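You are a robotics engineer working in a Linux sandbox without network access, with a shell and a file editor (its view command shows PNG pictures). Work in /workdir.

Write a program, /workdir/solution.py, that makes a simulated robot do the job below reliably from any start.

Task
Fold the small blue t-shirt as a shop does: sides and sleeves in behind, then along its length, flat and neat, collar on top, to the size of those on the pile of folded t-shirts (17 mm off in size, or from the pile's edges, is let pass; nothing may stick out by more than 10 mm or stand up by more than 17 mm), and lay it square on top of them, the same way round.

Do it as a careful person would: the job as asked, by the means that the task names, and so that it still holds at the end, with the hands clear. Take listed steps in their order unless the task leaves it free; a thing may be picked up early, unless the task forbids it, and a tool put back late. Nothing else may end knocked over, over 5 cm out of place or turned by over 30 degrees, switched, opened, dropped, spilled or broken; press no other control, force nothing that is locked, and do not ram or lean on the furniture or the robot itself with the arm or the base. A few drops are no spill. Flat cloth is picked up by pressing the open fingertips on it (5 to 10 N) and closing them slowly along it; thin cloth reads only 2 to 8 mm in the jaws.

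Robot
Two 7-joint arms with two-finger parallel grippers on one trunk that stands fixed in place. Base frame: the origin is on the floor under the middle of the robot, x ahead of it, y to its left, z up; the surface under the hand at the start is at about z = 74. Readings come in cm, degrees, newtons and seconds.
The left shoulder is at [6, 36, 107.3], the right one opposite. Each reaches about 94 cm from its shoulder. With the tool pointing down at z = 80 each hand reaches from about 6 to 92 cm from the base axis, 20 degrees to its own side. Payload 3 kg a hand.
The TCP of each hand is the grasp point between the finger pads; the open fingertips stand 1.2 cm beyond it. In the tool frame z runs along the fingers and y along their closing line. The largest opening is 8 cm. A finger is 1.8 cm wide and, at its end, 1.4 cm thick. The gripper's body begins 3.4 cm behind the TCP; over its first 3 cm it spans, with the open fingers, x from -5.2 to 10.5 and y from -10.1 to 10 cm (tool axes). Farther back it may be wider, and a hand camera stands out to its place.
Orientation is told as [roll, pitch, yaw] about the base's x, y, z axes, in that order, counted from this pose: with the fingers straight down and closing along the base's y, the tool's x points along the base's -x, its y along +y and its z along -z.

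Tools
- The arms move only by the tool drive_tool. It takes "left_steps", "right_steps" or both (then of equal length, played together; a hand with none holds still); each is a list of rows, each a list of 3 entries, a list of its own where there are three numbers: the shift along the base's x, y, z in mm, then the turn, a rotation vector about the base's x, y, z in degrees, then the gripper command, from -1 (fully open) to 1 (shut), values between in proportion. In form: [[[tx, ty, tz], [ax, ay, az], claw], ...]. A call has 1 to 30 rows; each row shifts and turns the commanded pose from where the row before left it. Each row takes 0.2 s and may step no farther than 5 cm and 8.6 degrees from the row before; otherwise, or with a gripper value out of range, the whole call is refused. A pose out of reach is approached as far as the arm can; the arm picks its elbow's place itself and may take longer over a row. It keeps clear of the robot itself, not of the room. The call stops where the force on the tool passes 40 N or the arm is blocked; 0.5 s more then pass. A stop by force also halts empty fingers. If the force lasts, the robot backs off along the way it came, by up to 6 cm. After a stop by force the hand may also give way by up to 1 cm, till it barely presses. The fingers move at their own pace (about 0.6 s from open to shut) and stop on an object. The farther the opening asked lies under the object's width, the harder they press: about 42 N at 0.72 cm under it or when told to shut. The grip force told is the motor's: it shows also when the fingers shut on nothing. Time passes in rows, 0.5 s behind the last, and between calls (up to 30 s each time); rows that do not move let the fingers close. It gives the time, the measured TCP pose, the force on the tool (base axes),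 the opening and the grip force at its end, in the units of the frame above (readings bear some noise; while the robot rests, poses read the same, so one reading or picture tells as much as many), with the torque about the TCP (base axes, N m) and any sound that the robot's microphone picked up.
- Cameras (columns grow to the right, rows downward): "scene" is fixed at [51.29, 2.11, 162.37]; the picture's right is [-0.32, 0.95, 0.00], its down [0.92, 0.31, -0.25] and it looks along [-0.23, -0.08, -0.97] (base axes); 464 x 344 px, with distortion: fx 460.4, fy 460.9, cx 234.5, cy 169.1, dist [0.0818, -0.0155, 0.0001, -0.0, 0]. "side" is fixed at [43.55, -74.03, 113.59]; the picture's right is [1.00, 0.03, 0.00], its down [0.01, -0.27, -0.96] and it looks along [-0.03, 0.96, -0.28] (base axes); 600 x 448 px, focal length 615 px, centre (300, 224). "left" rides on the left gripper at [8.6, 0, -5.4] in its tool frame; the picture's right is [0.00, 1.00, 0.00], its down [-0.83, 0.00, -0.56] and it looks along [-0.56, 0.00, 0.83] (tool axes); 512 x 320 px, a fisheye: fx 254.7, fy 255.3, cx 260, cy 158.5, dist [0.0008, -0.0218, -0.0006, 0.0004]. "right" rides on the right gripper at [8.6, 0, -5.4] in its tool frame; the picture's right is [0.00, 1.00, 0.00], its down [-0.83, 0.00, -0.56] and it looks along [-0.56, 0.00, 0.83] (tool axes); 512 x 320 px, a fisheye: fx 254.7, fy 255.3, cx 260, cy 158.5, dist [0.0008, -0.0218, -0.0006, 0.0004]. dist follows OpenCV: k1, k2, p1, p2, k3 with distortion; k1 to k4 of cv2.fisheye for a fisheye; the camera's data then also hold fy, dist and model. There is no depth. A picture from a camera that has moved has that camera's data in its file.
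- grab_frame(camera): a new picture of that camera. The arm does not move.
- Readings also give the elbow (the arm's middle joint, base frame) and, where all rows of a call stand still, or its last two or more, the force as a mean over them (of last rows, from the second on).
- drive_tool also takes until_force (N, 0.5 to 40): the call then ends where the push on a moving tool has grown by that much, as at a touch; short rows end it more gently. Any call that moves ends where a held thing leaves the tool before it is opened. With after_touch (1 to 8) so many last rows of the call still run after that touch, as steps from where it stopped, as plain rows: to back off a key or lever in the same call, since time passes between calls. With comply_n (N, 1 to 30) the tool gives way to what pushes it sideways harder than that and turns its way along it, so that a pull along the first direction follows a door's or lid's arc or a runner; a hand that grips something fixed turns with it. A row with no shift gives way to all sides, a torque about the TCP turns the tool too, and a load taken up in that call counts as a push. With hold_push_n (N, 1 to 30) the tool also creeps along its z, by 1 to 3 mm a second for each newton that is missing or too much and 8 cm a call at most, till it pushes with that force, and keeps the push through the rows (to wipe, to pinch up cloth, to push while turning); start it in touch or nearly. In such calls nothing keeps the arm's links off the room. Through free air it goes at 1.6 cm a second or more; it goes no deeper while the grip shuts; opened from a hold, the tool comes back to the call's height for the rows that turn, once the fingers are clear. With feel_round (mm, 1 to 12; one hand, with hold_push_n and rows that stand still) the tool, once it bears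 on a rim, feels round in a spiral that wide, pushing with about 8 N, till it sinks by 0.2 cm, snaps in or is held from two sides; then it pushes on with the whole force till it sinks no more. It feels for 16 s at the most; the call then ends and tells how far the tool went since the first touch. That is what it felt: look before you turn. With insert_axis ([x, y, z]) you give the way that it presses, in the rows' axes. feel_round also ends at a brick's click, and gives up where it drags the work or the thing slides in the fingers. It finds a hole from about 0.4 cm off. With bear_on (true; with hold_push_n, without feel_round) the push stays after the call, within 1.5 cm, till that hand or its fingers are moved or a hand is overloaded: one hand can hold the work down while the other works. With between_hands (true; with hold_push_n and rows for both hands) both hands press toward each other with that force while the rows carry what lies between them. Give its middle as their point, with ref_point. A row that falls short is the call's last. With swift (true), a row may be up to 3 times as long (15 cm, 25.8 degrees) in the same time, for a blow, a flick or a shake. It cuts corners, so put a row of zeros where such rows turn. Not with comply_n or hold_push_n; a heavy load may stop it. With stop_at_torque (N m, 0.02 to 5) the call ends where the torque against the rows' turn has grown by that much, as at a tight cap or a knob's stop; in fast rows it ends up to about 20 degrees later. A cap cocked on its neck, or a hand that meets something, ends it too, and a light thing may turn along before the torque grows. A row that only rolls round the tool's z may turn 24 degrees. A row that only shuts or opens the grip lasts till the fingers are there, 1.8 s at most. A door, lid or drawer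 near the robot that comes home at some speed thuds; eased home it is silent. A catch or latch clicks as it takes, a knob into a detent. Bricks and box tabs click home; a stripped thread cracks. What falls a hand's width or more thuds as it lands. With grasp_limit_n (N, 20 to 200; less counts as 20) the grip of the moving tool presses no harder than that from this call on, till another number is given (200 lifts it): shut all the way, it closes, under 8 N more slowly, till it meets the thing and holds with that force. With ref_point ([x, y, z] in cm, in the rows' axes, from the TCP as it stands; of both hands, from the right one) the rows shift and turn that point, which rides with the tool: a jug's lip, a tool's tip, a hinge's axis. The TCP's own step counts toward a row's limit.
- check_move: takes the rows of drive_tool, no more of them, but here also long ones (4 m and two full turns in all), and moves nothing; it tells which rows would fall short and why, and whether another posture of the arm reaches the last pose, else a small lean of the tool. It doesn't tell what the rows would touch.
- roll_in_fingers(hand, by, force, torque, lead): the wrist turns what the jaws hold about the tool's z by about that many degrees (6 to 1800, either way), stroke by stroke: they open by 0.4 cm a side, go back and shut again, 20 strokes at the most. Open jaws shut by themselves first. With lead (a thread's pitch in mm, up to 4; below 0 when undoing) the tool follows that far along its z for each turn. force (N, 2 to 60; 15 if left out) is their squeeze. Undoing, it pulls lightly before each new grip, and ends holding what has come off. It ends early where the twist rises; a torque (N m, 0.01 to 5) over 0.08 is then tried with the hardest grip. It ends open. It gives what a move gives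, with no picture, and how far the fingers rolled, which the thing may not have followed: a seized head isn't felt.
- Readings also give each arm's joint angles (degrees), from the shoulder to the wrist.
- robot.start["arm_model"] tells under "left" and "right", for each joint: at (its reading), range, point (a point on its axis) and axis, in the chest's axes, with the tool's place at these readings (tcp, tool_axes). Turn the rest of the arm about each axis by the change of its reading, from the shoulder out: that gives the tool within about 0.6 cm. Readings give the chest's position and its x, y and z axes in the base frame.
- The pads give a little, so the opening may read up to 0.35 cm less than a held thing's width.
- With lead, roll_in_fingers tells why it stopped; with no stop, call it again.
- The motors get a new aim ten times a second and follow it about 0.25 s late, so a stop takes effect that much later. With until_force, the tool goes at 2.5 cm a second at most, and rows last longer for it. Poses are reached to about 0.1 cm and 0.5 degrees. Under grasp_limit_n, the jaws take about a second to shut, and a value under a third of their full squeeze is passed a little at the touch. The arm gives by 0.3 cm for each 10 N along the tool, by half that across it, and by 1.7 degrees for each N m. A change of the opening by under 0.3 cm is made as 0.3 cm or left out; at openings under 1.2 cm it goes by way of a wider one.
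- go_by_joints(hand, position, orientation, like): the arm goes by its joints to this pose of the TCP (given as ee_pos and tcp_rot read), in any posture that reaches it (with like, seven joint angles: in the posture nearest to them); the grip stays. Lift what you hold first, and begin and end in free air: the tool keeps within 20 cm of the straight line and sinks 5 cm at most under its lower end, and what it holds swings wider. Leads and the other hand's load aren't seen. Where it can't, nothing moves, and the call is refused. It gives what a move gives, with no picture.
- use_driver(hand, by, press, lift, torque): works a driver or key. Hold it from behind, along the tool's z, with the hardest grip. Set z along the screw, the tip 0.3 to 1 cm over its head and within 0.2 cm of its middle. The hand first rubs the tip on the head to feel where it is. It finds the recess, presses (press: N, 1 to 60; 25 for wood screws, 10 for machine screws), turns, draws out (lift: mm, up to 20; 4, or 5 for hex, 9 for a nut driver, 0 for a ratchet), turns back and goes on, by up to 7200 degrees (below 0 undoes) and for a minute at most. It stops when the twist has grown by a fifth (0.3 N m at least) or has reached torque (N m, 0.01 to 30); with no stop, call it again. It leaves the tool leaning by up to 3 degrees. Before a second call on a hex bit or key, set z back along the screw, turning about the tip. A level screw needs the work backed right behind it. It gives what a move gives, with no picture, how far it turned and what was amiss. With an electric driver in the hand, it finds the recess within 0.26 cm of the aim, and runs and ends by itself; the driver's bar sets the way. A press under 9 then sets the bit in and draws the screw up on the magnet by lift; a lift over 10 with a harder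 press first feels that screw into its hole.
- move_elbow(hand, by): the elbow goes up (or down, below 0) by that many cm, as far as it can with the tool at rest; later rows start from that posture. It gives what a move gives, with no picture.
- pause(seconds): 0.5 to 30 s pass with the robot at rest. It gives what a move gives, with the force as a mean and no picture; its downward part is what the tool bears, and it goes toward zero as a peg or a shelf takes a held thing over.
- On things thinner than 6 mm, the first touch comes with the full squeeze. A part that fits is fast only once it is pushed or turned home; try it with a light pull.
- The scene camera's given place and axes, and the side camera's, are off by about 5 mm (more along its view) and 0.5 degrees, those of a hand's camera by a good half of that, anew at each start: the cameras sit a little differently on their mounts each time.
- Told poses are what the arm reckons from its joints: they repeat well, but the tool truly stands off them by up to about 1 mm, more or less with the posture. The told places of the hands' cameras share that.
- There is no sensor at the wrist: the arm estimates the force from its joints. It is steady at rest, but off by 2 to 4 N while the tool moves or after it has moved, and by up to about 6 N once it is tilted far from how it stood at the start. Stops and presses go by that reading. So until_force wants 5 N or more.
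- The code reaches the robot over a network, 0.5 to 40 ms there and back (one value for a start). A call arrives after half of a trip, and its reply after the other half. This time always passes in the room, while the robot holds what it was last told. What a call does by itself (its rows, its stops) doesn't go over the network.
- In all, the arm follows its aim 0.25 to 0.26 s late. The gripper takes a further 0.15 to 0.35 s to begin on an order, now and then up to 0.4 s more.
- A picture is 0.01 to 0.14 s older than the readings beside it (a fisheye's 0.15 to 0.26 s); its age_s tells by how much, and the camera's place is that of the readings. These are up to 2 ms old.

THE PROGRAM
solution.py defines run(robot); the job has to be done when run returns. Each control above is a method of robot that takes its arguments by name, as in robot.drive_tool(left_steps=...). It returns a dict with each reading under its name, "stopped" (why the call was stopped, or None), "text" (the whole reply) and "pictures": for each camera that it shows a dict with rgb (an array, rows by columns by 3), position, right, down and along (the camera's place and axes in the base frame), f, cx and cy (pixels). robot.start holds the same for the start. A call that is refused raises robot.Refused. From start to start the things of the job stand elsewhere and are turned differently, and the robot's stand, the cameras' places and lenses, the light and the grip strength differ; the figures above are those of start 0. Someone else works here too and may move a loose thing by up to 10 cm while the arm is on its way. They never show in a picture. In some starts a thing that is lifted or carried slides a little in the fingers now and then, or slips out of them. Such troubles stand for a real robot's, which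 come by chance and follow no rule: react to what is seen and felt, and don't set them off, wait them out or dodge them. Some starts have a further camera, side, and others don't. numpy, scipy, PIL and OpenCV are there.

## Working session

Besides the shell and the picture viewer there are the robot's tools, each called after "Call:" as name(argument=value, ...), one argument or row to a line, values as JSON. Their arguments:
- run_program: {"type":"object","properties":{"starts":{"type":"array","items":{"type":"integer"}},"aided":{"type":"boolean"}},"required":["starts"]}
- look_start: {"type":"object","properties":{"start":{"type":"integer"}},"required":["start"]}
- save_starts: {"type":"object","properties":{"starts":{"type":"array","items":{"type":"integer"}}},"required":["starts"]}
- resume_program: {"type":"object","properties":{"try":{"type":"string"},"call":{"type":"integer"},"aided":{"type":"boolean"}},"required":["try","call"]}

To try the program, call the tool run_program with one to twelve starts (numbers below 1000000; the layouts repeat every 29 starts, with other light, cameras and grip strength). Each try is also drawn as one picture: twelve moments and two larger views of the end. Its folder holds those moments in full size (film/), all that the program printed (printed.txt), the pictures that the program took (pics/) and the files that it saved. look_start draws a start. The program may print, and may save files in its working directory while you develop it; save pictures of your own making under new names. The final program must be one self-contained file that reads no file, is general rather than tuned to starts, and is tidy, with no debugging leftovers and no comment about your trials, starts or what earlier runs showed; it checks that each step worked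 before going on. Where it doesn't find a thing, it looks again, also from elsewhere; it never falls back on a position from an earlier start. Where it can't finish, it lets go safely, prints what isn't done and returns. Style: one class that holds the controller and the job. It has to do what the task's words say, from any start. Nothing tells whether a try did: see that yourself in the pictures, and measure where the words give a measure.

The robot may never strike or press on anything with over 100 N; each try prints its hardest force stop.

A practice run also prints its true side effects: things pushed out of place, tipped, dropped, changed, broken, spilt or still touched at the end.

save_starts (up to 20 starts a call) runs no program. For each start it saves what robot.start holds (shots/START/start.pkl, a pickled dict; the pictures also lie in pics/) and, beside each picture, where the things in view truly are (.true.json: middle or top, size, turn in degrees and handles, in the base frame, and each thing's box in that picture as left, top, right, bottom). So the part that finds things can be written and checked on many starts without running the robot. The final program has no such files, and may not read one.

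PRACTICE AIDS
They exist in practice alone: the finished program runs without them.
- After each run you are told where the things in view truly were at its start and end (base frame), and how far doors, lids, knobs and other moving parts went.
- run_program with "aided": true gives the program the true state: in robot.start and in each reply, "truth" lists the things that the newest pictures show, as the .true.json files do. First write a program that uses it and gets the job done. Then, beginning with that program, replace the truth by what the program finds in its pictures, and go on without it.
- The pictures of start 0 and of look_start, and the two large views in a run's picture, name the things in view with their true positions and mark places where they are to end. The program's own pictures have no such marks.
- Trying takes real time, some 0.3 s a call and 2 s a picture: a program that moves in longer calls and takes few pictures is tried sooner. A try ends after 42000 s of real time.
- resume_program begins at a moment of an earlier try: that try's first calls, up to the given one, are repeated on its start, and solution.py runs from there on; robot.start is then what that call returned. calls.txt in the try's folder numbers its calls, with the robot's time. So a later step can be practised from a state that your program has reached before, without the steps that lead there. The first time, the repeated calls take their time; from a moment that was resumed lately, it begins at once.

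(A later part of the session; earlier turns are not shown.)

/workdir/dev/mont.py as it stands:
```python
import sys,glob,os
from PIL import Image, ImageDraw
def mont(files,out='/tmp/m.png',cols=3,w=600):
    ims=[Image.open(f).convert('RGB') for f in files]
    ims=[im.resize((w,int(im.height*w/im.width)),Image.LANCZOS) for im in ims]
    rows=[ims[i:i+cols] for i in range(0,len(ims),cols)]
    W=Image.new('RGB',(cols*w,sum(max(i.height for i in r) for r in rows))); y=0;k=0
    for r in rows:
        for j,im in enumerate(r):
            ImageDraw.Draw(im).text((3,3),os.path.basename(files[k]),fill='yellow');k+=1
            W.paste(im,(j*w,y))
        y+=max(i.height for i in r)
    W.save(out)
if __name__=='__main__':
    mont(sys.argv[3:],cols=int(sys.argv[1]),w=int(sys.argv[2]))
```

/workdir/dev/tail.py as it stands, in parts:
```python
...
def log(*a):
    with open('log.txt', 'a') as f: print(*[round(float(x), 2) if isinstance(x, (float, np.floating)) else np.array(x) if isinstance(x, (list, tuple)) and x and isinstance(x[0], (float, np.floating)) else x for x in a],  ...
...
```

```bash
cd /workdir && for s in 100 93 69 61; do echo "== $s"; grep -A60 -E '^side_is_in left' runs/017_start$s/log.txt | grep -vE 'Tblue|Tred' | cut -c1-250 | head -24; done
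```

```text
== 100
side_is_in left True
better_place [32.84 11.66 -8.69]
  t=79.5  |l [60.98, 10.98, 82.67] err[ 0.02 -0.2   0.05] F[-0.1, -0.1, -1.6] o7.96 g0 |r [37.14, 14.87, 82.76] err[-0.09  0.07  0.14] F[0.2, 1.0, 0.1] o7.99 g0
    J [28.9, 30.69, 130.01] [6.7, 32.0, 17.8, 114.6, -16.3, 36.0, 26.5] [19.88, -17.91, 130.68] [49.0, 29.7, 9.4, 116.9, -8.5, 34.0, 73.0]
  t=83.5  |l [65.44, 6.55, 83.73] err[-0.02 -0.13  0.11] F[1.5, -0.2, -0.5] o7.96 g0 |r [41.65, 10.37, 83.75] err[-0.08  0.07  0.13] F[1.7, 1.1, 0.0] o7.99 g0
    J [27.91, 22.41, 127.31] [34.8, 37.8, -9.3, 100.5, 8.5, 42.5, 12.2] [20.91, -20.32, 131.79] [42.9, 27.0, 9.4, 119.9, -7.7, 33.4, 66.3]
  t=85.5 a hand fell short |l [65.46, 9.97, 83.76] err[0. 0. 0.] F[0.5, -0.3, -2.1] o7.96 g0 |r [41.66, 9.33, 83.84] err[0. 0. 0.] F[1.1, 0.1, -0.3] o7.99 g0
    J [25.81, 19.21, 127.19] [48.8, 39.2, -27.4, 103.4, 24.9, 43.6, -0.6] [20.7, -20.81, 132.2] [42.2, 25.8, 9.4, 121.6, -7.5, 32.8, 65.5]
STOP {'left': array([ 64.76,  21.96,  95.17, -98.69,   0.  ,   0.  ,   4.6 ]), 'right': array([60.22, -7.7 , 95.17, 81.31,  0.  ,  0.  ,  4.6 ])} a hand fell short , approached as far as the arm can: row 1 (row 1: the arm would meet the other arm; sh
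  t=87.0 a hand fell short |l [65.52, 10.13, 83.7] err[0. 0. 0.] F[-0.1, -0.1, -3.0] o7.96 g0 |r [41.68, 9.07, 83.81] err[0. 0. 0.] F[1.1, 1.4, -0.5] o7.99 g0
    J [25.6, 18.79, 127.02] [50.1, 39.7, -29.0, 103.3, 26.5, 44.0, -1.7] [20.7, -20.99, 132.3] [42.0, 25.6, 9.4, 122.1, -7.4, 32.6, 65.4]
STOP {'left': array([65.46, 20.38, 83.9 , -8.69,  0.  ,  0.  ,  8.  ]), 'right': array([41.73, -4.49, 83.9 , -8.69,  0.  ,  0.  ,  8.  ])} a hand fell short ach, approached as far as the arm can: row 1 (row 1: the arm would meet the other arm; short 
  t=87.9 a hand fell short |l [65.36, 10.08, 83.7] err[0. 0. 0.] F[-0.2, 0.9, -3.4] o7.96 g0 |r [41.68, 9.07, 83.81] err[0. 0. 0.] F[0.7, 1.5, -0.2] o7.99 g0
    J [25.19, 18.4, 127.01] [51.7, 39.9, -30.6, 103.9, 28.3, 43.6, -2.2] [20.7, -20.99, 132.3] [42.0, 25.6, 9.4, 122.1, -7.4, 32.6, 65.4]
STOP {'left': array([65.46, 20.38, 83.9 , -8.69,  0.  ,  0.  ,  8.  ]), 'right': array([41.73, -4.49, 83.9 , -8.69,  0.  ,  0.  ,  8.  ])} a hand fell short ch, approached as far as the arm can: row 1 (row 1: the arm would meet the other arm; short b
fold_length RAISED Mishap('a hand fell short')
  t=89.7  |l [65.34, 10.13, 92.65] err[-0.02  0.05 -0.05] F[0.6, -1.6, -1.7] o3.03 g0
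    J [22.7, 20.79, 130.9] [54.3, 30.8, -34.4, 103.9, 21.7, 51.6, 1.6]
  t=91.4 a hand fell short |r [41.66, 9.07, 89.84] err[0. 0. 0.] F[0.5, 0.2, 0.1] o2.96 g0
    J [18.29, -23.19, 134.69] [41.0, 18.5, 10.7, 122.1, -5.3, 39.5, 63.9]
STOP {'right': array([41.68,  9.07, 92.81, -8.6 ,  0.14,  0.28,  3.  ])} a hand fell short reach, approached as far as the arm can: row 6 (row 6: the arm would meet the other arm; short by 3.0 cm and 0.0 degrees) / right joints allow a turn about the
  t=92.3 a hand fell short |r [41.65, 9.06, 89.88] err[0. 0. 0.] F[0.4, 0.4, -0.3] o2.96 g0
    J [18.29, -23.19, 134.69] [41.0, 18.4, 10.8, 122.1, -5.2, 39.6, 63.9]
STOP {'right': array([41.68,  9.07, 92.81, -8.6 ,  0.14,  0.28,  3.  ])} a hand fell short each, approached as far as the arm can: row 2 (row 2: the arm would meet the other arm; short by 2.9 cm and 0.0 degrees) / right joints allow a turn about the 
== 93
side_is_in left True
better_place [ 33.63  15.41 -15.45]
  t=89.0  |l [62.5, 8.08, 82.75] err[ 0.06 -0.04  0.13] F[-0.5, 0.9, 0.3] o7.97 g0 |r [39.4, 14.63, 82.65] err[0.1  0.12 0.03] F[-0.2, 0.6, -1.6] o7.99 g0
    J [25.99, 21.5, 128.61] [40.9, 35.0, -15.2, 108.5, 13.9, 38.6, 2.1] [21.11, -18.12, 130.1] [46.0, 31.4, 10.7, 114.1, -9.9, 35.8, 78.5]
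  t=92.0  |l [65.49, 6.7, 83.7] err[0.05 0.08 0.08] F[0.4, 0.6, 1.0] o7.97 g0 |r [42.38, 13.0, 83.56] err[ 0.08 -0.01 -0.06] F[-1.3, 0.3, -1.1] o7.99 g0
    J [27.2, 20.99, 127.1] [40.0, 38.5, -15.2, 100.4, 13.9, 43.1, 2.4] [21.8, -19.1, 130.37] [43.3, 30.6, 10.3, 113.6, -9.1, 36.7, 74.7]
  t=93.5 stopped in row 2 (left hand): the arm was blocked (arm near the other arm); the commanded pose is now the measured one |l [65.52, 7.97, 83.74] err[0. 0. 0.] F[-0.3, -1.0, -0.2] o7.97 g0 |r [42.48, 11.45, 83.66] err[0. 0. 0.] F[-0.3, -0.6, -0
    J [24.19, 15.69, 125.3] [59.0, 44.6, -38.2, 100.3, 35.8, 48.1, -11.3] [21.6, -19.9, 130.98] [42.3, 28.9, 10.2, 116.5, -8.8, 35.5, 73.8]
STOP {'left': array([  66.54,   21.87,   95.17, -105.45,    0.  ,    0.  ,    4.6 ]), 'right': array([58.55, -7.04, 95.17, 74.55,  0.  ,  0.  ,  4.6 ])} stopped in row 2 (left hand): the arm was blocked (arm near the other arm); the commanded pose is
elbow left
  t=94.9  |l [65.42, 7.88, 83.76] err[-0.1  -0.09  0.02] F[0.2, 0.2, 0.5] o7.97 g0
    J [27.82, 22.8, 127.7] [34.3, 36.9, -9.8, 102.0, 8.8, 42.0, 4.5]
  t=96.6 stopped in row 2 (left hand): the arm was blocked (arm near the other arm); the commanded pose is now the measured one |l [65.41, 9.02, 83.8] err[0. 0. 0.] F[-0.5, -0.8, 0.1] o7.97 g0 |r [42.29, 10.15, 83.71] err[0. 0. 0.] F[-0.8, 1.1, -0.5]
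    J [24.08, 15.81, 125.51] [59.1, 44.0, -38.9, 101.6, 36.3, 47.7, -12.7] [21.31, -20.5, 131.6] [41.5, 27.4, 10.2, 119.0, -8.7, 34.4, 73.0]
STOP {'left': array([ 65.44,  21.01,  83.9 , -15.45,   0.  ,   0.  ,   8.  ]), 'right': array([ 42.3 ,  -3.31,  83.9 , -15.45,   0.  ,   0.  ,   8.  ])} stopped in row 2 (left hand): the arm was blocked (arm near the other arm); the commanded pose is
elbow left
  t=97.7  |l [65.35, 8.95, 83.8] err[-0.06 -0.07  0.  ] F[-0.4, 0.9, 0.7] o7.97 g0
    J [25.99, 19.5, 127.21] [47.2, 38.8, -24.8, 102.7, 22.5, 43.5, -4.8]
  t=98.5 stopped in row 2 (left hand): the arm was blocked (arm near the other arm); the commanded pose is now the measured one |l [65.35, 9.06, 83.78] err[0. 0. 0.] F[0.6, 0.1, 0.6] o7.97 g0 |r [42.21, 10.11, 83.66] err[0. 0. 0.] F[-1.3, -0.3, -0.9]
    J [26.03, 19.6, 127.18] [47.1, 38.8, -24.8, 102.8, 22.5, 43.5, -4.8] [21.3, -20.48, 131.59] [41.5, 27.4, 10.2, 119.2, -8.6, 34.3, 73.0]
STOP {'left': array([ 65.44,  21.01,  83.9 , -15.45,   0.  ,   0.  ,   8.  ]), 'right': array([ 42.3 ,  -3.31,  83.9 , -15.45,   0.  ,   0.  ,   8.  ])} stopped in row 2 (left hand): the arm was blocked (arm near the other arm); the commanded pose is
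fold_length RAISED Mishap('stopped in row 2 (left hand): the arm was blocked (arm near the other arm); the commanded pose is now the measured one')
  t=100.2  |l [65.3, 9.05, 92.86] err[-0.05 -0.01  0.08] F[1.0, -1.2, -1.1] o2.95 g0
    J [23.3, 21.9, 131.1] [49.0, 29.7, -27.6, 102.6, 17.0, 52.0, -1.5]
== 69
side_is_in left True
better_place [ 33.63  14.81 -14.86]
  t=79.2  |l [61.0, 9.32, 82.74] err[-0.03 -0.03  0.12] F[0.3, 0.0, -0.2] o7.97 g0 |r [37.82, 15.48, 82.74] err[-0.01 -0.03  0.12] F[0.3, -0.7, -1.1] o7.99 g0
    J [26.11, 23.79, 129.99] [34.1, 31.6, -8.3, 113.5, 7.2, 35.3, 6.5] [20.8, -18.0, 130.11] [46.3, 31.2, 12.0, 114.6, -11.0, 35.4, 80.7]
  t=82.3  |l [65.53, 6.32, 83.76] err[ 0.   -0.03  0.14] F[-1.2, 0.1, -0.7] o7.97 g0 |r [42.33, 12.5, 83.76] err[-0.   -0.01  0.14] F[-0.5, 1.1, -1.6] o7.99 g0
    J [28.21, 22.69, 127.22] [33.2, 37.8, -7.3, 100.1, 6.4, 42.5, 7.8] [21.9, -19.61, 130.6] [41.7, 29.9, 11.6, 114.8, -9.9, 36.1, 74.7]
  t=83.7 a hand fell short |l [65.47, 9.91, 83.86] err[0. 0. 0.] F[0.5, -1.5, -0.5] o7.97 g0 |r [42.32, 9.44, 83.74] err[0. 0. 0.] F[1.5, 0.2, -0.9] o7.99 g0
    J [24.81, 17.28, 126.41] [55.0, 41.6, -34.6, 102.9, 32.0, 45.5, -10.7] [21.49, -21.09, 131.8] [39.5, 26.8, 11.6, 120.3, -9.5, 33.5, 72.8]
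STOP {'left': array([  66.48,   21.62,   95.17, -104.86,    0.  ,    0.  ,    4.6 ]), 'right': array([58.78, -7.38, 95.17, 75.14,  0.  ,  0.  ,  4.6 ])} a hand fell short  reach, approached as far as the arm can: row 1 (row 1: the arm would meet the 
elbow left
  t=84.6  |l [65.49, 9.94, 83.83] err[ 0.02  0.03 -0.03] F[0.2, -0.9, 0.0] o7.97 g0
    J [24.81, 17.28, 126.41] [55.1, 41.7, -34.6, 102.8, 31.7, 45.6, -10.4]
  t=85.3 a hand fell short |l [65.62, 9.94, 83.71] err[0. 0. 0.] F[0.4, -0.6, -0.2] o7.97 g0 |r [42.39, 9.32, 83.74] err[0. 0. 0.] F[0.8, 0.3, -0.2] o7.99 g0
    J [24.7, 16.9, 126.1] [56.1, 42.6, -35.9, 102.4, 33.2, 46.1, -11.3] [21.49, -21.1, 131.91] [39.4, 26.7, 11.6, 120.4, -9.4, 33.6, 72.7]
STOP {'left': array([ 65.53,  20.69,  83.9 , -14.86,   0.  ,   0.  ,   8.  ]), 'right': array([ 42.33,  -3.68,  83.9 , -14.86,   0.  ,   0.  ,   8.  ])} a hand fell short h, approached as far as the arm can: row 1 (row 1: the arm would meet the other
elbow left
  t=86.1  |l [65.63, 9.95, 83.7] err[ 0.01  0.01 -0.01] F[0.3, -0.4, -0.3] o7.97 g0
    J [24.69, 16.9, 126.01] [56.0, 42.6, -35.9, 102.4, 33.2, 46.0, -11.3]
  t=86.9 a hand fell short |l [65.49, 9.98, 83.65] err[0. 0. 0.] F[-0.3, -1.1, -0.5] o7.97 g0 |r [42.31, 9.12, 83.76] err[0. 0. 0.] F[1.2, 0.4, -0.8] o7.99 g0
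    J [24.4, 16.5, 125.9] [57.5, 43.1, -37.5, 102.6, 34.8, 46.5, -12.2] [21.4, -21.2, 132.0] [39.3, 26.4, 11.6, 120.9, -9.4, 33.4, 72.6]
STOP {'left': array([ 65.53,  20.69,  83.9 , -14.86,   0.  ,   0.  ,   8.  ]), 'right': array([ 42.33,  -3.68,  83.9 , -14.86,   0.  ,   0.  ,   8.  ])} a hand fell short ach, approached as far as the arm can: row 1 (row 1: the arm would meet the oth
elbow left
  t=87.7  |l [65.48, 9.95, 83.66] err[-0.01 -0.03  0.01] F[-0.6, -1.0, -1.0] o7.97 g0
    J [24.38, 16.38, 125.88] [57.5, 43.1, -37.5, 102.6, 34.8, 46.5, -12.1]
== 61
side_is_in left True
better_place [32.75 11.73 -8.03]
  t=75.9  |l [62.5, 11.62, 82.72] err[0.08 0.   0.13] F[-0.2, -0.8, 0.2] o7.98 g0 |r [38.61, 15.02, 82.74] err[-0.05  0.05  0.15] F[0.4, 3.3, 0.2] o8.00 g0
    J [29.2, 30.21, 129.49] [9.0, 32.9, 14.6, 112.1, -13.8, 36.8, 24.6] [19.6, -17.19, 130.29] [52.1, 30.7, 5.3, 114.7, -5.2, 35.1, 68.9]
  t=79.6  |l [65.42, 7.07, 83.7] err[-0.   -0.05  0.11] F[0.9, -1.7, -1.7] o7.98 g0 |r [41.53, 10.42, 83.71] err[-0.13 -0.05  0.12] F[2.4, 1.8, -0.4] o8.00 g0
    J [28.09, 22.88, 127.5] [33.1, 37.3, -7.8, 101.2, 6.8, 41.9, 13.8] [20.1, -19.69, 131.8] [47.2, 26.8, 5.3, 119.8, -4.6, 33.6, 63.7]
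  t=81.2 stopped in row 2 (left hand): the arm was blocked (arm near the other arm); the commanded pose is now the measured one |l [65.48, 7.3, 83.72] err[0. 0. 0.] F[-0.3, -0.9, -1.5] o7.98 g0 |r [41.64, 10.15, 83.73] err[0. 0. 0.] F[2.7, 0.9, 0.6] 
    J [24.4, 16.01, 125.4] [57.6, 44.0, -36.1, 99.9, 34.2, 47.5, -2.7] [20.1, -19.79, 131.91] [47.1, 26.5, 5.2, 120.1, -4.7, 33.4, 63.6]
STOP {'left': array([ 64.55,  22.39,  95.14, -98.03,   0.  ,   0.  ,   4.6 ]), 'right': array([60.36, -7.32, 95.14, 81.97,  0.  ,  0.  ,  4.6 ])} stopped in row 2 (left hand): the arm was blocked (arm near the other arm); the commanded pose is now th
elbow left
  t=82.3  |l [65.47, 7.39, 83.68] err[-0.01  0.09 -0.04] F[0.0, -3.2, -0.8] o7.98 g0
    J [26.32, 19.4, 126.81] [46.2, 39.6, -22.8, 100.9, 21.2, 43.8, 4.7]
  t=83.0 a hand fell short |l [65.4, 11.38, 83.68] err[0. 0. 0.] F[0.0, -2.2, -0.5] o7.98 g0 |r [41.55, 9.01, 83.7] err[0. 0. 0.] F[0.3, -0.3, 0.3] o8.00 g0
    J [26.0, 20.2, 127.7] [46.2, 37.7, -25.5, 105.3, 23.2, 42.1, -0.1] [19.9, -20.3, 132.31] [46.4, 25.4, 5.2, 122.2, -4.5, 32.5, 62.9]
STOP {'left': array([65.42, 24.16, 83.94, -8.03,  0.  ,  0.  ,  8.  ]), 'right': array([41.66, -7.84, 83.94, -8.03,  0.  ,  0.  ,  8.  ])} a hand fell short  approached as far as the arm can: row 1 (row 1: the arm would meet the other arm; short by 3
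  t=83.7 a hand fell short |l [65.41, 11.42, 83.69] err[0. 0. 0.] F[0.5, -1.4, -1.2] o7.98 g0 |r [41.56, 9.02, 83.69] err[0. 0. 0.] F[-0.3, 0.9, 0.3] o8.00 g0
    J [26.0, 20.2, 127.7] [46.3, 37.8, -25.6, 105.2, 23.0, 42.2, 0.2] [19.9, -20.3, 132.31] [46.4, 25.4, 5.2, 122.2, -4.5, 32.5, 62.8]
STOP {'left': array([65.42, 24.16, 83.94, -8.03,  0.  ,  0.  ,  8.  ]), 'right': array([41.66, -7.84, 83.94, -8.03,  0.  ,  0.  ,  8.  ])} a hand fell short , approached as far as the arm can: row 1 (row 1: the arm would meet the other arm; short by 
fold_length RAISED Mishap('a hand fell short')
  t=85.4  |l [65.41, 11.48, 92.61] err[ 0.    0.06 -0.08] F[1.1, -1.4, -0.3] o3.04 g0
    J [23.21, 22.52, 131.6] [48.5, 28.6, -28.8, 105.1, 17.2, 50.5, 3.7]
  t=87.2 a hand fell short |r [41.58, 8.97, 89.83] err[0. 0. 0.] F[0.7, 0.8, -0.8] o2.98 g0
    J [17.7, -22.8, 134.8] [45.7, 18.2, 6.1, 122.2, -3.3, 39.8, 61.9]
STOP {'right': array([41.56,  9.02, 92.69, -7.9 ,  0.18, -0.13,  3.  ])} a hand fell short , approached as far as the arm can: row 6 (row 6: the arm would meet the other arm; short by 2.9 cm and 0.0 degrees) / right joints allow a turn about the tool
```

```bash
cd /workdir && grep -A40 -E '^side_is_in left' runs/017_start111/log.txt | grep -vE 'Tred|   J' | cut -c1-250 | head -34; ls runs/017_start111 | grep png | tr '\n' ' '; for s in 89 75 77 85 58; do echo "== $s"; grep -E '^(measure_folded|staging|corner|lies|square_up .* \[1[89]|square_up .* \[2)|top' runs/017_start$s/log.txt | tail -12 | grep -v square | cut -c1-260; done
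```

```text
side_is_in left True
better_place [28.3   4.51  1.54]
  t=68.4  |l [52.38, 7.0, 82.7] err[0.09 0.11 0.07] F[-0.3, 0.0, -0.9] o8.00 g0 |r [28.26, 6.2, 82.61] err[-0.03 -0.05 -0.02] F[0.0, -0.2, -1.4] o7.97 g0
  t=71.9  |l [61.4, 5.39, 83.77] err[ 0.11 -0.    0.14] F[-1.5, -1.0, -1.1] o8.00 g0 |r [37.26, 4.62, 83.62] err[-0.03 -0.13 -0.01] F[-1.2, 0.1, -0.9] o7.97 g0
  t=75.9  |l [58.02, 20.32, 95.26] err[0.14 0.01 0.08] F[-1.4, -1.0, 0.6] o4.59 g0 |r [58.67, -9.74, 95.2] err[-0.02 -0.06  0.02] F[0.2, -0.1, 0.0] o4.58 g0
  look 10
  Tblue [51.9  5.  74.6] [[29.6, 1.9, 75.7], [29.4, 6.8, 75.5], [63.3, 0.8, 75.4], [62.7, 10.2, 75.0]] [71.8  5.2 74.2] top 76.3 [[29.1, -4.4, 75.1], [71.3, -3.8, 74.7], [71.1, 14.4, 74.4], [28.9, 13.6, 75.0]]
fit 2 [29.37  4.47  2.  ] 0.88 stray 0.61
square_up [29.36  4.6   1.57] [18.6  18.98]
  t=78.8  |l [71.25, 13.31, 75.58] err[0.21 0.06 0.3 ] F[-1.5, 0.6, 6.0] o4.62 g1 |r [71.44, -1.77, 75.5] err[-0.01 -0.02  0.22] F[-1.6, -1.0, 4.2] o4.60 g0
  t=85.6  |l [68.95, 13.16, 75.69] err[ 0.21 -0.02  0.41] F[0.5, -1.3, 5.7] o0.29 g5 |r [69.13, -1.84, 75.59] err[-0.02 -0.03  0.31] F[-1.5, -0.3, 4.6] o0.14 g1
pinch [(0.29, 5.1), (0.14, 0.8)]
  t=88.3  |l [51.4, 12.79, 91.56] err[0.18 0.08 0.06] F[1.3, -0.4, -0.1] o0.25 g4 |r [51.67, -2.33, 91.5] err[ 0.03 -0.04 -0.  ] F[-2.2, 0.2, -0.7] o0.09 g0
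  t=91.0  |l [68.99, 13.26, 75.7] err[0.25 0.08 0.22] F[0.4, -1.3, 4.7] o0.25 g4 |r [69.13, -1.8, 75.56] err[-0.02  0.01  0.08] F[0.7, 1.5, -1.0] o0.09 g0
  t=93.7  |l [71.54, 13.31, 82.5] err[0.1  0.05 0.02] F[-0.9, 0.4, -0.5] o2.95 g0 |r [71.87, -1.82, 82.38] err[ 0.02 -0.08 -0.1 ] F[-0.1, 0.1, 0.1] o2.99 g0
fold_length RAISED Mishap('the cloth slipped out')
  t=95.6  |l [71.57, 13.32, 91.56] err[0.13 0.06 0.08] F[-2.4, 0.0, -1.0] o2.95 g0
  t=97.5  |r [71.83, -1.84, 91.4] err[-0.02 -0.1  -0.08] F[-0.9, -0.8, -0.4] o2.99 g0
  t=101.2  |l [57.0, 21.41, 101.49] err[ 0.11  0.05 -0.  ] F[0.9, -1.3, -1.4] o3.95 g0 |r [42.81, -11.12, 101.36] err[ 0.04 -0.09 -0.13] F[0.3, 0.2, -2.5] o3.99 g0
  look 11
  Tblue [52.6  7.9 75.3] [[31.9, 3.2, 75.7], [31.8, 8.5, 75.5], [60.9, 4.3, 77.8], [63.2, 12.1, 75.5]] [62.1 15.4 74.1] top 79.2 [[31.5, -3.0, 75.0], [69.6, 10.2, 75.7], [70.9, 15.9, 75.2], [31.0, 15.2, 75.1]]
fit 2 [31.37  6.03  2.61] 0.83 stray 0.58
length_is_folded False
better_place None
  t=104.9  |l [60.77, 22.46, 95.17] err[ 0.11  0.08 -0.01] F[0.1, -0.1, -0.5] o4.55 g0 |r [62.07, -7.65, 95.0] err[ 0.05 -0.06 -0.18] F[-0.2, -0.6, -0.7] o4.59 g0
  look 12
  Tblue [52.6  7.9 75.3] [[31.9, 3.2, 75.7], [31.8, 8.5, 75.5], [60.9, 4.3, 77.8], [63.2, 12.1, 75.5]] [62.1 15.4 74.1] top 79.2 [[31.5, -3.0, 75.0], [69.6, 10.2, 75.7], [70.9, 15.9, 75.2], [31.0, 15.2, 75.1]]
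00look_left.png 00look_right.png 00look_scene.png 00look_side.png 01look_left.png 01look_right.png 01look_scene.png 01look_side.png 02look_left.png 02look_right.png 03look_right.png 04look_right.png 05look_left.png 05look_right.png 06look_left.png 06look_right.png 07look_left.png 07look_right.png 08look_left.png 08look_right.png 09look_left.png 09look_right.png 10look_left.png 10look_right.png 11look_left.png 11look_right.png 12look_left.png 12look_right.png 13look_left.png 13look_right.png 14look_left.png 14look_right.png 15look_left.png 15look_right.png 16look_left.png 16look_right.png 17look_left.png 17look_right.png 18look_left.png 18look_right.png 19look_left.png 19look_right.png 20look_left.png 20look_right.png 21look_left.png 21look_right.png 22look_left.png 22look_right.png 23look_left.png 23look_right.png 24look_left.png 24look_right.png 25look_left.png 25look_right.png 26look_left.png 26look_right.png 27end_scene.png 27end_side.png film.png == 89
measure_folded blue [ 80.67 -32.32   3.78] [22.54 19.07]
  Tblue [ 79.7 -32.7  75.2] [[87.9, -29.4, 75.5], [88.4, -35.8, 75.0], [82.4, -38.8, 74.8], [82.6, -36.2, 75.9]] [ 91.2 -31.8  74.2] top 77.0 [[70.0, -42.3, 74.6], [90.9, -40.6, 74.9], [89.9, -22.6, 75.1], [69.2, -23.5, 74.8]]
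measure_folded red [ 53.06 -50.14 -11.54] [22.3  18.16]
  Tblue [ 79.7 -32.7  75.2] [[87.9, -29.4, 75.5], [88.4, -35.8, 75.0], [82.4, -38.8, 74.8], [82.6, -36.2, 75.9]] [ 91.2 -31.8  74.2] top 77.0 [[70.0, -42.3, 74.6], [90.9, -40.6, 74.9], [89.9, -22.6, 75.1], [69.2, -23.5, 74.8]]
corner 61 0.2 0.1
  Tblue [ 51.7 -50.7  79.3] [[61.2, -48.8, 79.1], [60.0, -55.4, 79.2], [53.2, -56.8, 79.0], [53.8, -55.0, 80.7]] [ 62.5 -53.8  78.3] top 81.2 [[59.4, -62.4, 79.1], [64.0, -44.1, 79.9], [44.0, -39.2, 79.0], [40.6, -57.5, 79.5]]
measure_folded blue [ 52.85 -50.66 -11.46] [22.56 20.22]
lies_on_pile True
  Tblue [ 51.7 -50.6  79.2] [[61.3, -48.7, 79.0], [60.0, -55.5, 79.2], [53.1, -56.9, 79.0], [54.0, -54.9, 80.4]] [ 62.6 -53.9  78.3] top 81.1 [[59.5, -62.5, 78.9], [64.0, -44.1, 80.1], [44.0, -39.2, 79.0], [40.5, -57.1, 78.8]]
measure_folded blue [ 52.86 -50.54 -12.02] [22.56 20.16]
== 75
measure_folded blue [ 41.83  -4.98 -21.11] [21.52 18.21]
  Tblue [ 75.7 -39.9  75.3] [[85.8, -41.2, 75.6], [83.1, -44.3, 75.2], [75.2, -45.6, 74.8], [74.4, -40.5, 76.1]] [ 85.9 -43.3  74.8] top 77.3 [[82.0, -51.5, 75.7], [88.8, -35.6, 74.2], [71.1, -27.7, 76.3], [63.1, -44.5, 75.4]]
measure_folded blue [ 76.46 -40.24 -21.66] [21.67 18.27]
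  Tblue [ 75.7 -39.9  75.3] [[85.8, -41.2, 75.6], [83.1, -44.3, 75.2], [75.2, -45.6, 74.8], [74.4, -40.5, 76.1]] [ 85.9 -43.3  74.8] top 77.3 [[82.0, -51.5, 75.7], [88.8, -35.6, 74.2], [71.1, -27.7, 76.3], [63.1, -44.5, 75.4]]
measure_folded red [ 45.62 -50.74 -21.76] [21.52 17.59]
  Tblue [ 75.7 -39.9  75.3] [[85.8, -41.2, 75.6], [83.1, -44.3, 75.2], [75.2, -45.6, 74.8], [74.4, -40.5, 76.1]] [ 85.9 -43.3  74.8] top 77.3 [[82.0, -51.5, 75.7], [88.8, -35.6, 74.2], [71.1, -27.7, 76.3], [63.1, -44.5, 75.4]]
corner 58 0.27 0.13
  Tblue [ 44.5 -49.4  79.4] [[55.2, -48.8, 79.7], [52.5, -53.5, 79.5], [45.0, -54.9, 79.1], [44.1, -50.6, 80.5]] [ 54.2 -52.9  79. ] top 81.4 [[50.7, -61.4, 78.9], [57.6, -42.9, 78.2], [38.3, -38.0, 80.6], [33.0, -55.3, 79.6]]
measure_folded blue [ 45.29 -50.03 -16.87] [21.32 19.55]
lies_on_pile True
== 77
measure_folded blue [54.07  4.93  8.29] [23.59 20.19]
  Tblue [ 83.7 -13.   75.1] [[90.5, -9.8, 74.9], [91.3, -16.5, 74.9], [89.7, -16.4, 74.9], [87.7, -16.7, 76.0]] [ 95.4 -10.1  74.2] top 77.1 [[75.0, -23.4, 75.4], [95.9, -19.8, 74.8], [94.1, -1.9, 75.3], [72.3, -4.6, 75.8]]
measure_folded blue [ 84.93 -12.94   6.6 ] [23.3  20.25]
  Tblue [ 83.7 -13.   75.1] [[90.5, -9.8, 74.9], [91.3, -16.5, 74.9], [89.7, -16.4, 74.9], [87.7, -16.7, 76.0]] [ 95.4 -10.1  74.2] top 77.1 [[75.0, -23.4, 75.4], [95.9, -19.8, 74.8], [94.1, -1.9, 75.3], [72.3, -4.6, 75.8]]
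measure_folded red [ 62.01 -37.51   6.84] [22.19 18.24]
  Tblue [ 83.7 -13.   75.1] [[90.5, -9.8, 74.9], [91.3, -16.5, 74.9], [89.7, -16.4, 74.9], [87.7, -16.7, 76.0]] [ 95.4 -10.1  74.2] top 77.1 [[75.0, -23.4, 75.4], [95.9, -19.8, 74.8], [94.1, -1.9, 75.3], [72.3, -4.6, 75.8]]
corner 56 0.5 -0.37
  Tblue [ 60.2 -38.2  79.3] [[67.3, -34.5, 79.4], [68.0, -41.1, 79.1], [66.5, -41.2, 79.1], [64.4, -41.9, 80.0]] [ 71.9 -35.9  78.3] top 81.3 [[51.1, -48.5, 78.8], [72.1, -46.1, 78.6], [70.5, -27.4, 79.8], [48.8, -30.0, 80.0]]
measure_folded blue [ 61.59 -38.14   7.13] [24.01 19.87]
lies_on_pile True
== 85
measure_folded blue [50.67  3.95  3.25] [23.36 19.71]
  Tblue [ 84.7 -11.3  75.1] [[92.6, -6.9, 75.4], [92.9, -14.8, 74.9], [88.3, -7.8, 74.5], [88.2, -15.7, 75.5]] [96.2 -9.7 74.2] top 77.2 [[75.5, -21.1, 74.5], [96.2, -18.5, 75.2], [95.2, -2.1, 74.8], [74.6, -2.3, 76.5]]
measure_folded blue [ 85.62 -11.41   3.71] [23.51 19.76]
  Tblue [ 84.7 -11.3  75.1] [[92.6, -6.9, 75.4], [92.9, -14.8, 74.9], [88.3, -7.8, 74.5], [88.2, -15.7, 75.5]] [96.2 -9.7 74.2] top 77.2 [[75.5, -21.1, 74.5], [96.2, -18.5, 75.2], [95.2, -2.1, 74.8], [74.6, -2.3, 76.5]]
measure_folded red [ 61.15 -34.86   3.68] [22.38 18.41]
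  Tblue [ 84.7 -11.3  75.1] [[92.6, -6.9, 75.4], [92.9, -14.8, 74.9], [88.3, -7.8, 74.5], [88.2, -15.7, 75.5]] [96.2 -9.7 74.2] top 77.2 [[75.5, -21.1, 74.5], [96.2, -18.5, 75.2], [95.2, -2.1, 74.8], [74.6, -2.3, 76.5]]
corner 55 0.53 -0.43
  Tblue [ 59.4 -35.2  79.2] [[67.6, -30.0, 79.1], [68.0, -38.5, 79.1], [63.2, -31.2, 78.6], [63.3, -39.4, 79.6]] [ 71.1 -34.   78.3] top 81.3 [[50.5, -45.2, 79.0], [70.9, -43.7, 79.1], [69.7, -25.1, 79.8], [49.0, -26.6, 80.7]]
measure_folded blue [ 60.31 -35.43   4.96] [23.68 20.57]
lies_on_pile True
== 58
measure_folded blue [40.77  0.45 -2.29] [21.97 18.74]
  Tblue [ 63.4 -32.3  75.2] [[72.7, -30.5, 75.6], [71.8, -36.1, 74.9], [64.4, -36.8, 75.3], [65.5, -37.6, 76.0]] [ 74.5 -31.7  74.2] top 77.7 [[71.8, -42.6, 75.0], [74.4, -23.8, 75.1], [54.9, -22.3, 74.6], [54.2, -40.7, 75.1]]
measure_folded blue [ 64.37 -32.63  -5.42] [22.11 18.84]
  Tblue [ 63.4 -32.3  75.2] [[72.7, -30.5, 75.6], [71.8, -36.1, 74.9], [64.4, -36.8, 75.3], [65.5, -37.6, 76.0]] [ 74.5 -31.7  74.2] top 77.7 [[71.8, -42.6, 75.0], [74.4, -23.8, 75.1], [54.9, -22.3, 74.6], [54.2, -40.7, 75.1]]
measure_folded red [ 37.25 -52.1   -4.1 ] [21.79 17.89]
  Tblue [ 63.4 -32.3  75.2] [[72.7, -30.5, 75.6], [71.8, -36.1, 74.9], [64.4, -36.8, 75.3], [65.5, -37.6, 76.0]] [ 74.5 -31.7  74.2] top 77.7 [[71.8, -42.6, 75.0], [74.4, -23.8, 75.1], [54.9, -22.3, 74.6], [54.2, -40.7, 75.1]]
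corner 55 0.55 -0.35
  Tblue [ 35.2 -51.9  79.3] [[44.7, -49.0, 79.2], [44.2, -54.4, 79.0], [36.8, -56.1, 79.5], [37.4, -57.3, 80.2]] [ 46.2 -51.3  78.4] top 81.3 [[25.9, -60.9, 78.9], [45.9, -60.1, 79.4], [45.2, -42.1, 79.2], [26.0, -42.6, 79.6]]
measure_folded blue [ 36.1  -51.96   0.98] [22.41 19.06]
lies_on_pile True
```

```bash
cd /workdir && rm -f /tmp/m.png; F=""; for s in 89 75 77 85 58; do L=$(ls runs/017_start$s/*look_right.png); F="$F $(echo "$L" | sed -n '10p') $(echo "$L" | tail -1)"; done; for s in 89 75 77 85 58; do ls runs/017_start$s/*look_right.png | wc -l; done; python dev/mont.py 4 480 $F
```

```text
19
18
18
19
18
```

View /tmp/m.png

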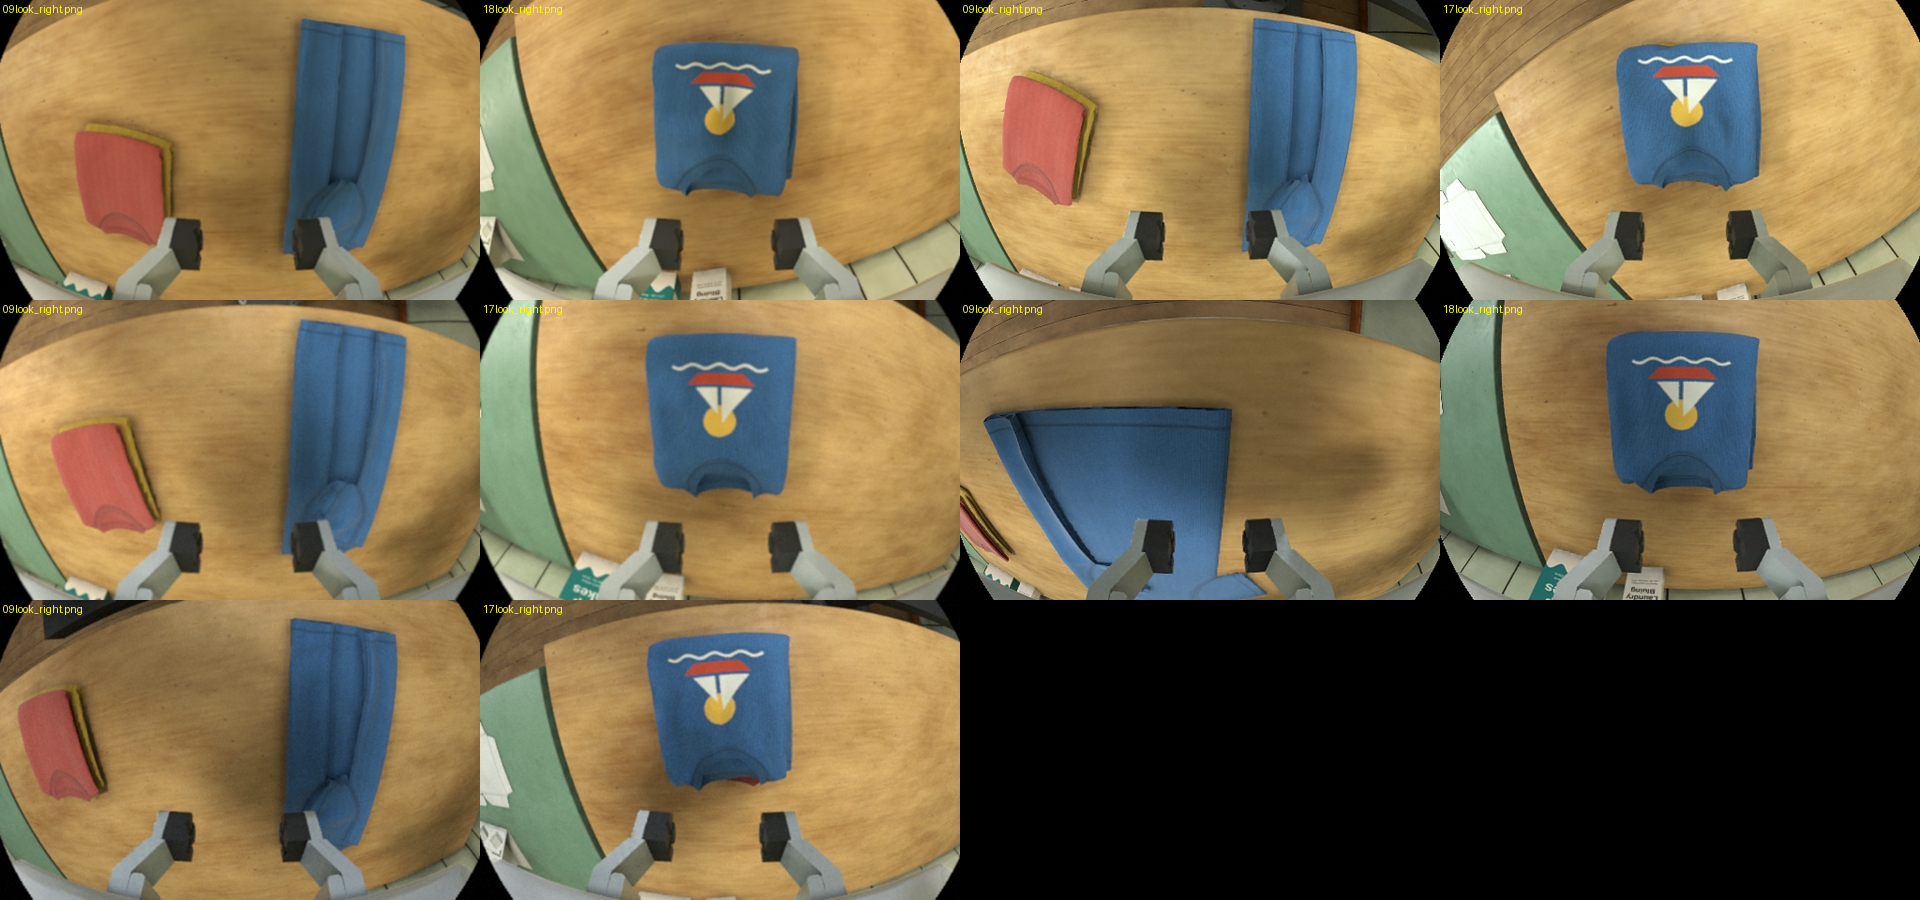

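```bash
cd /workdir && cat > dev/skew.py <<'E'
import sys,re,numpy as np,ast
np.set_printoptions(precision=1,suppress=True,linewidth=200)
def R(a): a=np.radians(a); return np.array([[np.cos(a),-np.sin(a)],[np.sin(a),np.cos(a)]])
def nums(l): return np.array([float(x) for x in re.findall(r'-?\d+\.?\d*',l)])
for d in sys.argv[1:]:
    T=None; off=None; red=None; out=[]; strip=None
    for l in open(d+'/log.txt'):
        if 'Tblue' in l: v=nums(l); T=dict(c=v[:3],own=v[3:15].reshape(4,3),neck=v[15:18],top=v[18],cor=v[19:31].reshape(4,3))
        if 'Tred' in l: red=nums(l)
        if (l.startswith('square_up') or l.startswith('strip [')) and T and np.linalg.norm(T['neck'][:2]-T['own'][0,:2])>35 and np.linalg.norm(nums(l)[:2]-T['own'][:2,:2].mean(0))<4:
            strip=nums(l); loc=lambda p:(p[...,:2]-strip[:2])@R(strip[2]); off=loc(T['own'][:2]).mean(0)[1]; s0=f"strip w{strip[-2:]} neck{loc(T['neck'])} hem{loc(T['own'][:2]).ravel()} slv{loc(T['own'][2:]).ravel()}"
        if l.startswith('measure_folded blue') or l.startswith('blue ['):
            v=nums(l); k=(T['neck'][:2]-T['own'][:2,:2].mean(0))@R(v[2]); out.append(f"[{v[3]:.1f}x{v[4]:.1f} k{k[1]-off:+.1f} a{k[0]:.1f} z{T['top']-74:.1f}]"); last=v
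    if not out: continue
    print(d,s0); print('    ',*out)
    loc=lambda p:(p[...,:2]-red[:2])@R(red[3])
    print('     seen centre',loc(last),'dhead %.1f'%(last[2]-red[3]),'corners',*loc(T['cor']),'neck',loc(T['neck']))
E
python dev/skew.py runs/017_start{89,75,77,85,58} runs/012_start{82,65,64,71,46,48}
python - <<'E'
import glob,re
for f in sorted(glob.glob('/workdir/runs/017*/log.txt')):
    ts=[];o=[]
    for l in open(f):
        m=re.match(r'  t=([\d.]+)',l)
        if m: ts.append(float(m[1]))
        if l.startswith('pinch') and len(o)<4: o.append('%.1fs %s'%(ts[-1]-ts[-2],l[6:].strip()))
    print(f[14:-8],*o)
E
```

```text
runs/017_start89 strip w[18.5 17.8] neck[43.7 -0. ] hem[ 1.4 -2.9  1.   2.9] slv[34.8 -4.3 34.7  4.5]
     [23.3x18.8 k+0.9 a3.3 z3.4] [22.4x19.1 k+0.6 a3.2 z3.0] [22.5x19.1 k+0.6 a3.1 z3.0] [22.6x20.2 k-1.3 a2.2 z7.2] [22.6x20.2 k-1.4 a2.3 z7.1]
     seen centre [-0.1 -0.4] dhead 1.0 corners [  9.1 -10.5] [9.3 8.4] [-11.2   8.7] [-10.6  -9.5] neck [10.2 -1.4]
runs/017_start75 strip w[18.6 18.3] neck[43.4 -0.6] hem[ 0.7 -2.6  1.3  1.9] slv[34.8 -5.1 33.9  5.1]
     [21.6x18.0 k+0.5 a1.5 z3.7] [21.5x18.2 k+0.4 a1.5 z3.4] [21.7x18.3 k+0.4 a1.6 z3.3] [21.3x19.6 k-1.2 a0.8 z7.4]
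     seen centre [-0.7  0.3] dhead 6.1 corners [ 8.7 -8. ] [ 7.9 11.7] [-11.8   8.7] [-9.9 -9.3] neck [8.6 1.2]
runs/017_start77 strip w[19.5 18.5] neck[43.5 -0.6] hem[ 0.8 -2.8  0.7  3.3] slv[34.  -4.3 33.8  4.7]
     [22.5x20.0 k+2.2 a2.2 z3.2] [23.6x20.2 k+2.3 a4.8 z3.1] [23.3x20.2 k+2.3 a4.8 z3.1] [24.0x19.9 k+1.1 a4.5 z7.3]
     seen centre [-0.4 -0.6] dhead 1.1 corners [-11.9  -9.8] [ 9.2 -9.6] [9.6 9.1] [-12.2   8.8] neck [10.1  0.5]
runs/017_start85 strip w[19.5 18.9] neck[43.3 -0.5] hem[ 0.1 -3.7  0.7  3.1] slv[34.4 -5.1 33.8  5.1]
     [24.0x19.4 k+1.4 a3.5 z3.5] [23.4x19.7 k+1.2 a3.5 z3.2] [23.5x19.8 k+1.2 a3.5 z3.2] [23.7x20.6 k+0.2 a3.3 z7.3]
     seen centre [-1.1 -0.7] dhead 3.0 corners [-11.3 -10.1] [ 9.2 -9.3] [8.6 9.3] [-12.1   8.5] neck [9.7 0.4]
runs/017_start58 strip w[18.6 17.9] neck[43.2 -0.2] hem[ 0.4 -2.6  1.   2.4] slv[34.2 -4.9 33.3  6. ]
     [22.5x18.7 k+2.0 a1.9 z3.7] [22.0x18.7 k+1.9 a2.1 z3.7] [22.1x18.8 k+1.9 a2.1 z3.7] [22.4x19.1 k+0.5 a1.8 z7.3]
     seen centre [-1.4 -0.2] dhead 6.0 corners [-10.8 -10. ] [ 9.1 -7.4] [ 6.8 10.4] [-12.3   8.3] neck [8.6 1.4]
runs/012_start82 strip w[19.8 18.7] neck[43.3 -0.6] hem[ 0.6 -3.9  0.9  4.2] slv[34.1 -4.7 34.   4.2]
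     [22.6x19.8 k+1.5 a3.2 z3.7] [22.6x20.1 k+1.4 a3.4 z3.5] [22.7x20.1 k+1.4 a3.4 z3.4] [21.1x18.7 k+0.3 a2.6 z6.7] [21.2x18.6 k+0.3 a2.6 z6.6] [21.2x18.7 k+0.4 a2.5 z6.6]
     seen centre [3.8 4.2] dhead 2.5 corners [-5.8 -5.4] [14.6 -3.6] [13.2 14.1] [-7.5 12.9] neck [14.1  4.9]
runs/012_start65 strip w[18.7 19.9] neck[43.4  1.3] hem[ 1.3 -3.7  0.3  3.4] slv[34.3 -4.7 33.3  5.5]
     [21.2x19.5 k-2.3 a-1.0 z3.7] [22.3x19.6 k-3.1 a2.7 z3.4] [22.4x19.6 k-3.0 a2.7 z3.4] [22.3x20.3 k-3.4 a2.7 z7.1] [22.4x20.2 k-3.4 a2.7 z6.9] [22.4x20.2 k-3.3 a2.8 z6.9]
     seen centre [0.1 0.5] dhead 1.8 corners [ 9.7 -9.6] [ 7.7 11.4] [-10.8   9.8] [-10.2  -8.6] neck [10.8 -1.8]
runs/012_start64 strip w[19.7 18.8] neck[43.4 -0.2] hem[ 1.5 -3.3  1.   2.9] slv[34.3 -5.2 34.7  4.9]
     [22.5x18.5 k-0.3 a2.1 z3.9] [22.2x18.8 k-0.3 a2.1 z3.3] [22.4x18.9 k-0.3 a2.1 z3.3] [20.7x18.7 k-1.4 a1.2 z6.8] [20.9x18.6 k-1.4 a1.2 z6.8] [20.8x18.6 k-1.4 a1.1 z6.8]
     seen centre [2.5 3.5] dhead 3.6 corners [-6.6 -5.9] [13.3 -4.7] [11.6 14.5] [-7.2 12.9] neck [13.1  3.7]
runs/012_start71 strip w[19.6 18.9] neck[43.6 -0.5] hem[ 0.9 -3.4  1.   3.2] slv[34.  -4.9 33.5  5.3]
     [22.1x18.8 k+1.1 a1.6 z3.6] [22.2x18.9 k+0.8 a1.4 z3.4] [22.4x18.9 k+0.9 a1.5 z3.4]
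     seen centre [23.9 21.3] dhead 1.1 corners [13.7 11.7] [33.2 12.3] [32.6 31.1] [13.2 30.5] neck [34.1 22.2]
runs/012_start46 strip w[20.2 19.4] neck[43.4 -0.4] hem[ 0.9 -4.3  1.   4. ] slv[34.  -4.8 34.6  3.4]
     [23.7x20.3 k-0.1 a2.5 z3.4] [22.7x20.5 k-0.5 a2.4 z3.2] [22.9x20.5 k-0.4 a2.5 z3.1] [21.3x19.6 k-1.6 a1.5 z7.0] [21.4x19.6 k-1.5 a1.4 z7.0] [21.4x19.6 k-1.5 a1.5 z7.0]
     seen centre [2.8 4.1] dhead 3.0 corners [13.7 -4.3] [11.4 15.2] [-7.6 13.2] [-6.5 -5.2] neck [13.1  4. ]
runs/012_start48 strip w[20.9 19.5] neck[43.6 -0.2] hem[ 1.  -4.   1.   4.1] slv[34.3 -4.2 33.7  3.8]
     [23.5x20.2 k+2.5 a2.9 z3.3] [23.4x20.2 k+1.5 a4.0 z3.4] [23.5x20.3 k+1.5 a4.1 z3.3] [23.2x20.1 k+1.5 a3.9 z3.3] [23.4x20.3 k+1.5 a4.0 z3.3] [23.4x20.2 k+1.4 a4.0 z3.3]
     seen centre [22.8 23.1] dhead 16.3 corners [15.1 11. ] [35.3 17.4] [29.1 35.1] [ 9.4 28.9] neck [33.1 26.8]
017_start100 6.7s [(0.37, 6.9), (0.22, 36.1)] 6.7s [(0.22, 17.8), (0.33, 8.2)]
017_start111 2.3s [(0.36, 18.3), (0.23, 29.3)] 6.6s [(0.31, 4.9), (0.42, 28.8)] 6.8s [(0.29, 5.1), (0.14, 0.8)] 2.6s [(0.0, 20.7), (0.0, 22.3)]
017_start58 6.7s [(0.34, 9.6), (0.32, 5.2)] 2.1s [(0.24, 33.1), (0.3, 33.1)] 2.9s [(0.43, 20.8), (0.34, 33.1)] 1.5s [(0.66, 24.2)]
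017_start59
017_start61 6.7s [(0.3, 28.7), (0.29, 6.7)] 6.7s [(0.29, 7.2), (0.26, 29.1)]
017_start69 6.7s [(0.27, 16.5), (0.27, 9.7)] 6.8s [(0.27, 14.0), (0.3, 6.2)]
017_start75 2.3s [(0.35, 43.9), (0.22, 44.3)] 2.7s [(0.22, 43.3), (0.35, 38.5)] 2.2s [(0.42, 42.0), (0.38, 33.2)] 2.1s [(0.38, 43.7)]
017_start77 6.8s [(0.42, 9.8), (0.21, 39.9)] 6.7s [(0.28, 10.8), (0.28, 40.3)] 2.1s [(0.38, 40.2), (0.42, 40.1)] 1.7s [(0.56, 30.9)]
017_start85 6.8s [(0.35, 40.2), (0.3, 4.5)] 6.7s [(0.25, 40.2), (0.34, 8.9)] 3.4s [(0.4, 40.3), (0.42, 40.0)] 1.6s [(0.55, 40.0)]
017_start89 2.3s [(0.37, 34.3), (0.22, 33.9)] 6.7s [(0.22, 33.5), (0.3, 8.8)] 6.7s [(0.78, 5.6), (0.48, 9.3)] 6.7s [(0.59, 18.7)]
017_start93 6.4s [(0.36, 6.7), (0.27, 8.7)] 6.7s [(0.28, 8.6), (0.29, 37.3)]
017_start94 2.5s [(0.0, 25.6), (0.0, 25.6)] 2.3s [(0.0, 26.4), (0.0, 25.6)] 2.3s [(0.0, 25.9), (0.0, 25.6)] 2.3s [(0.0, 26.0), (0.0, 24.0)]
```

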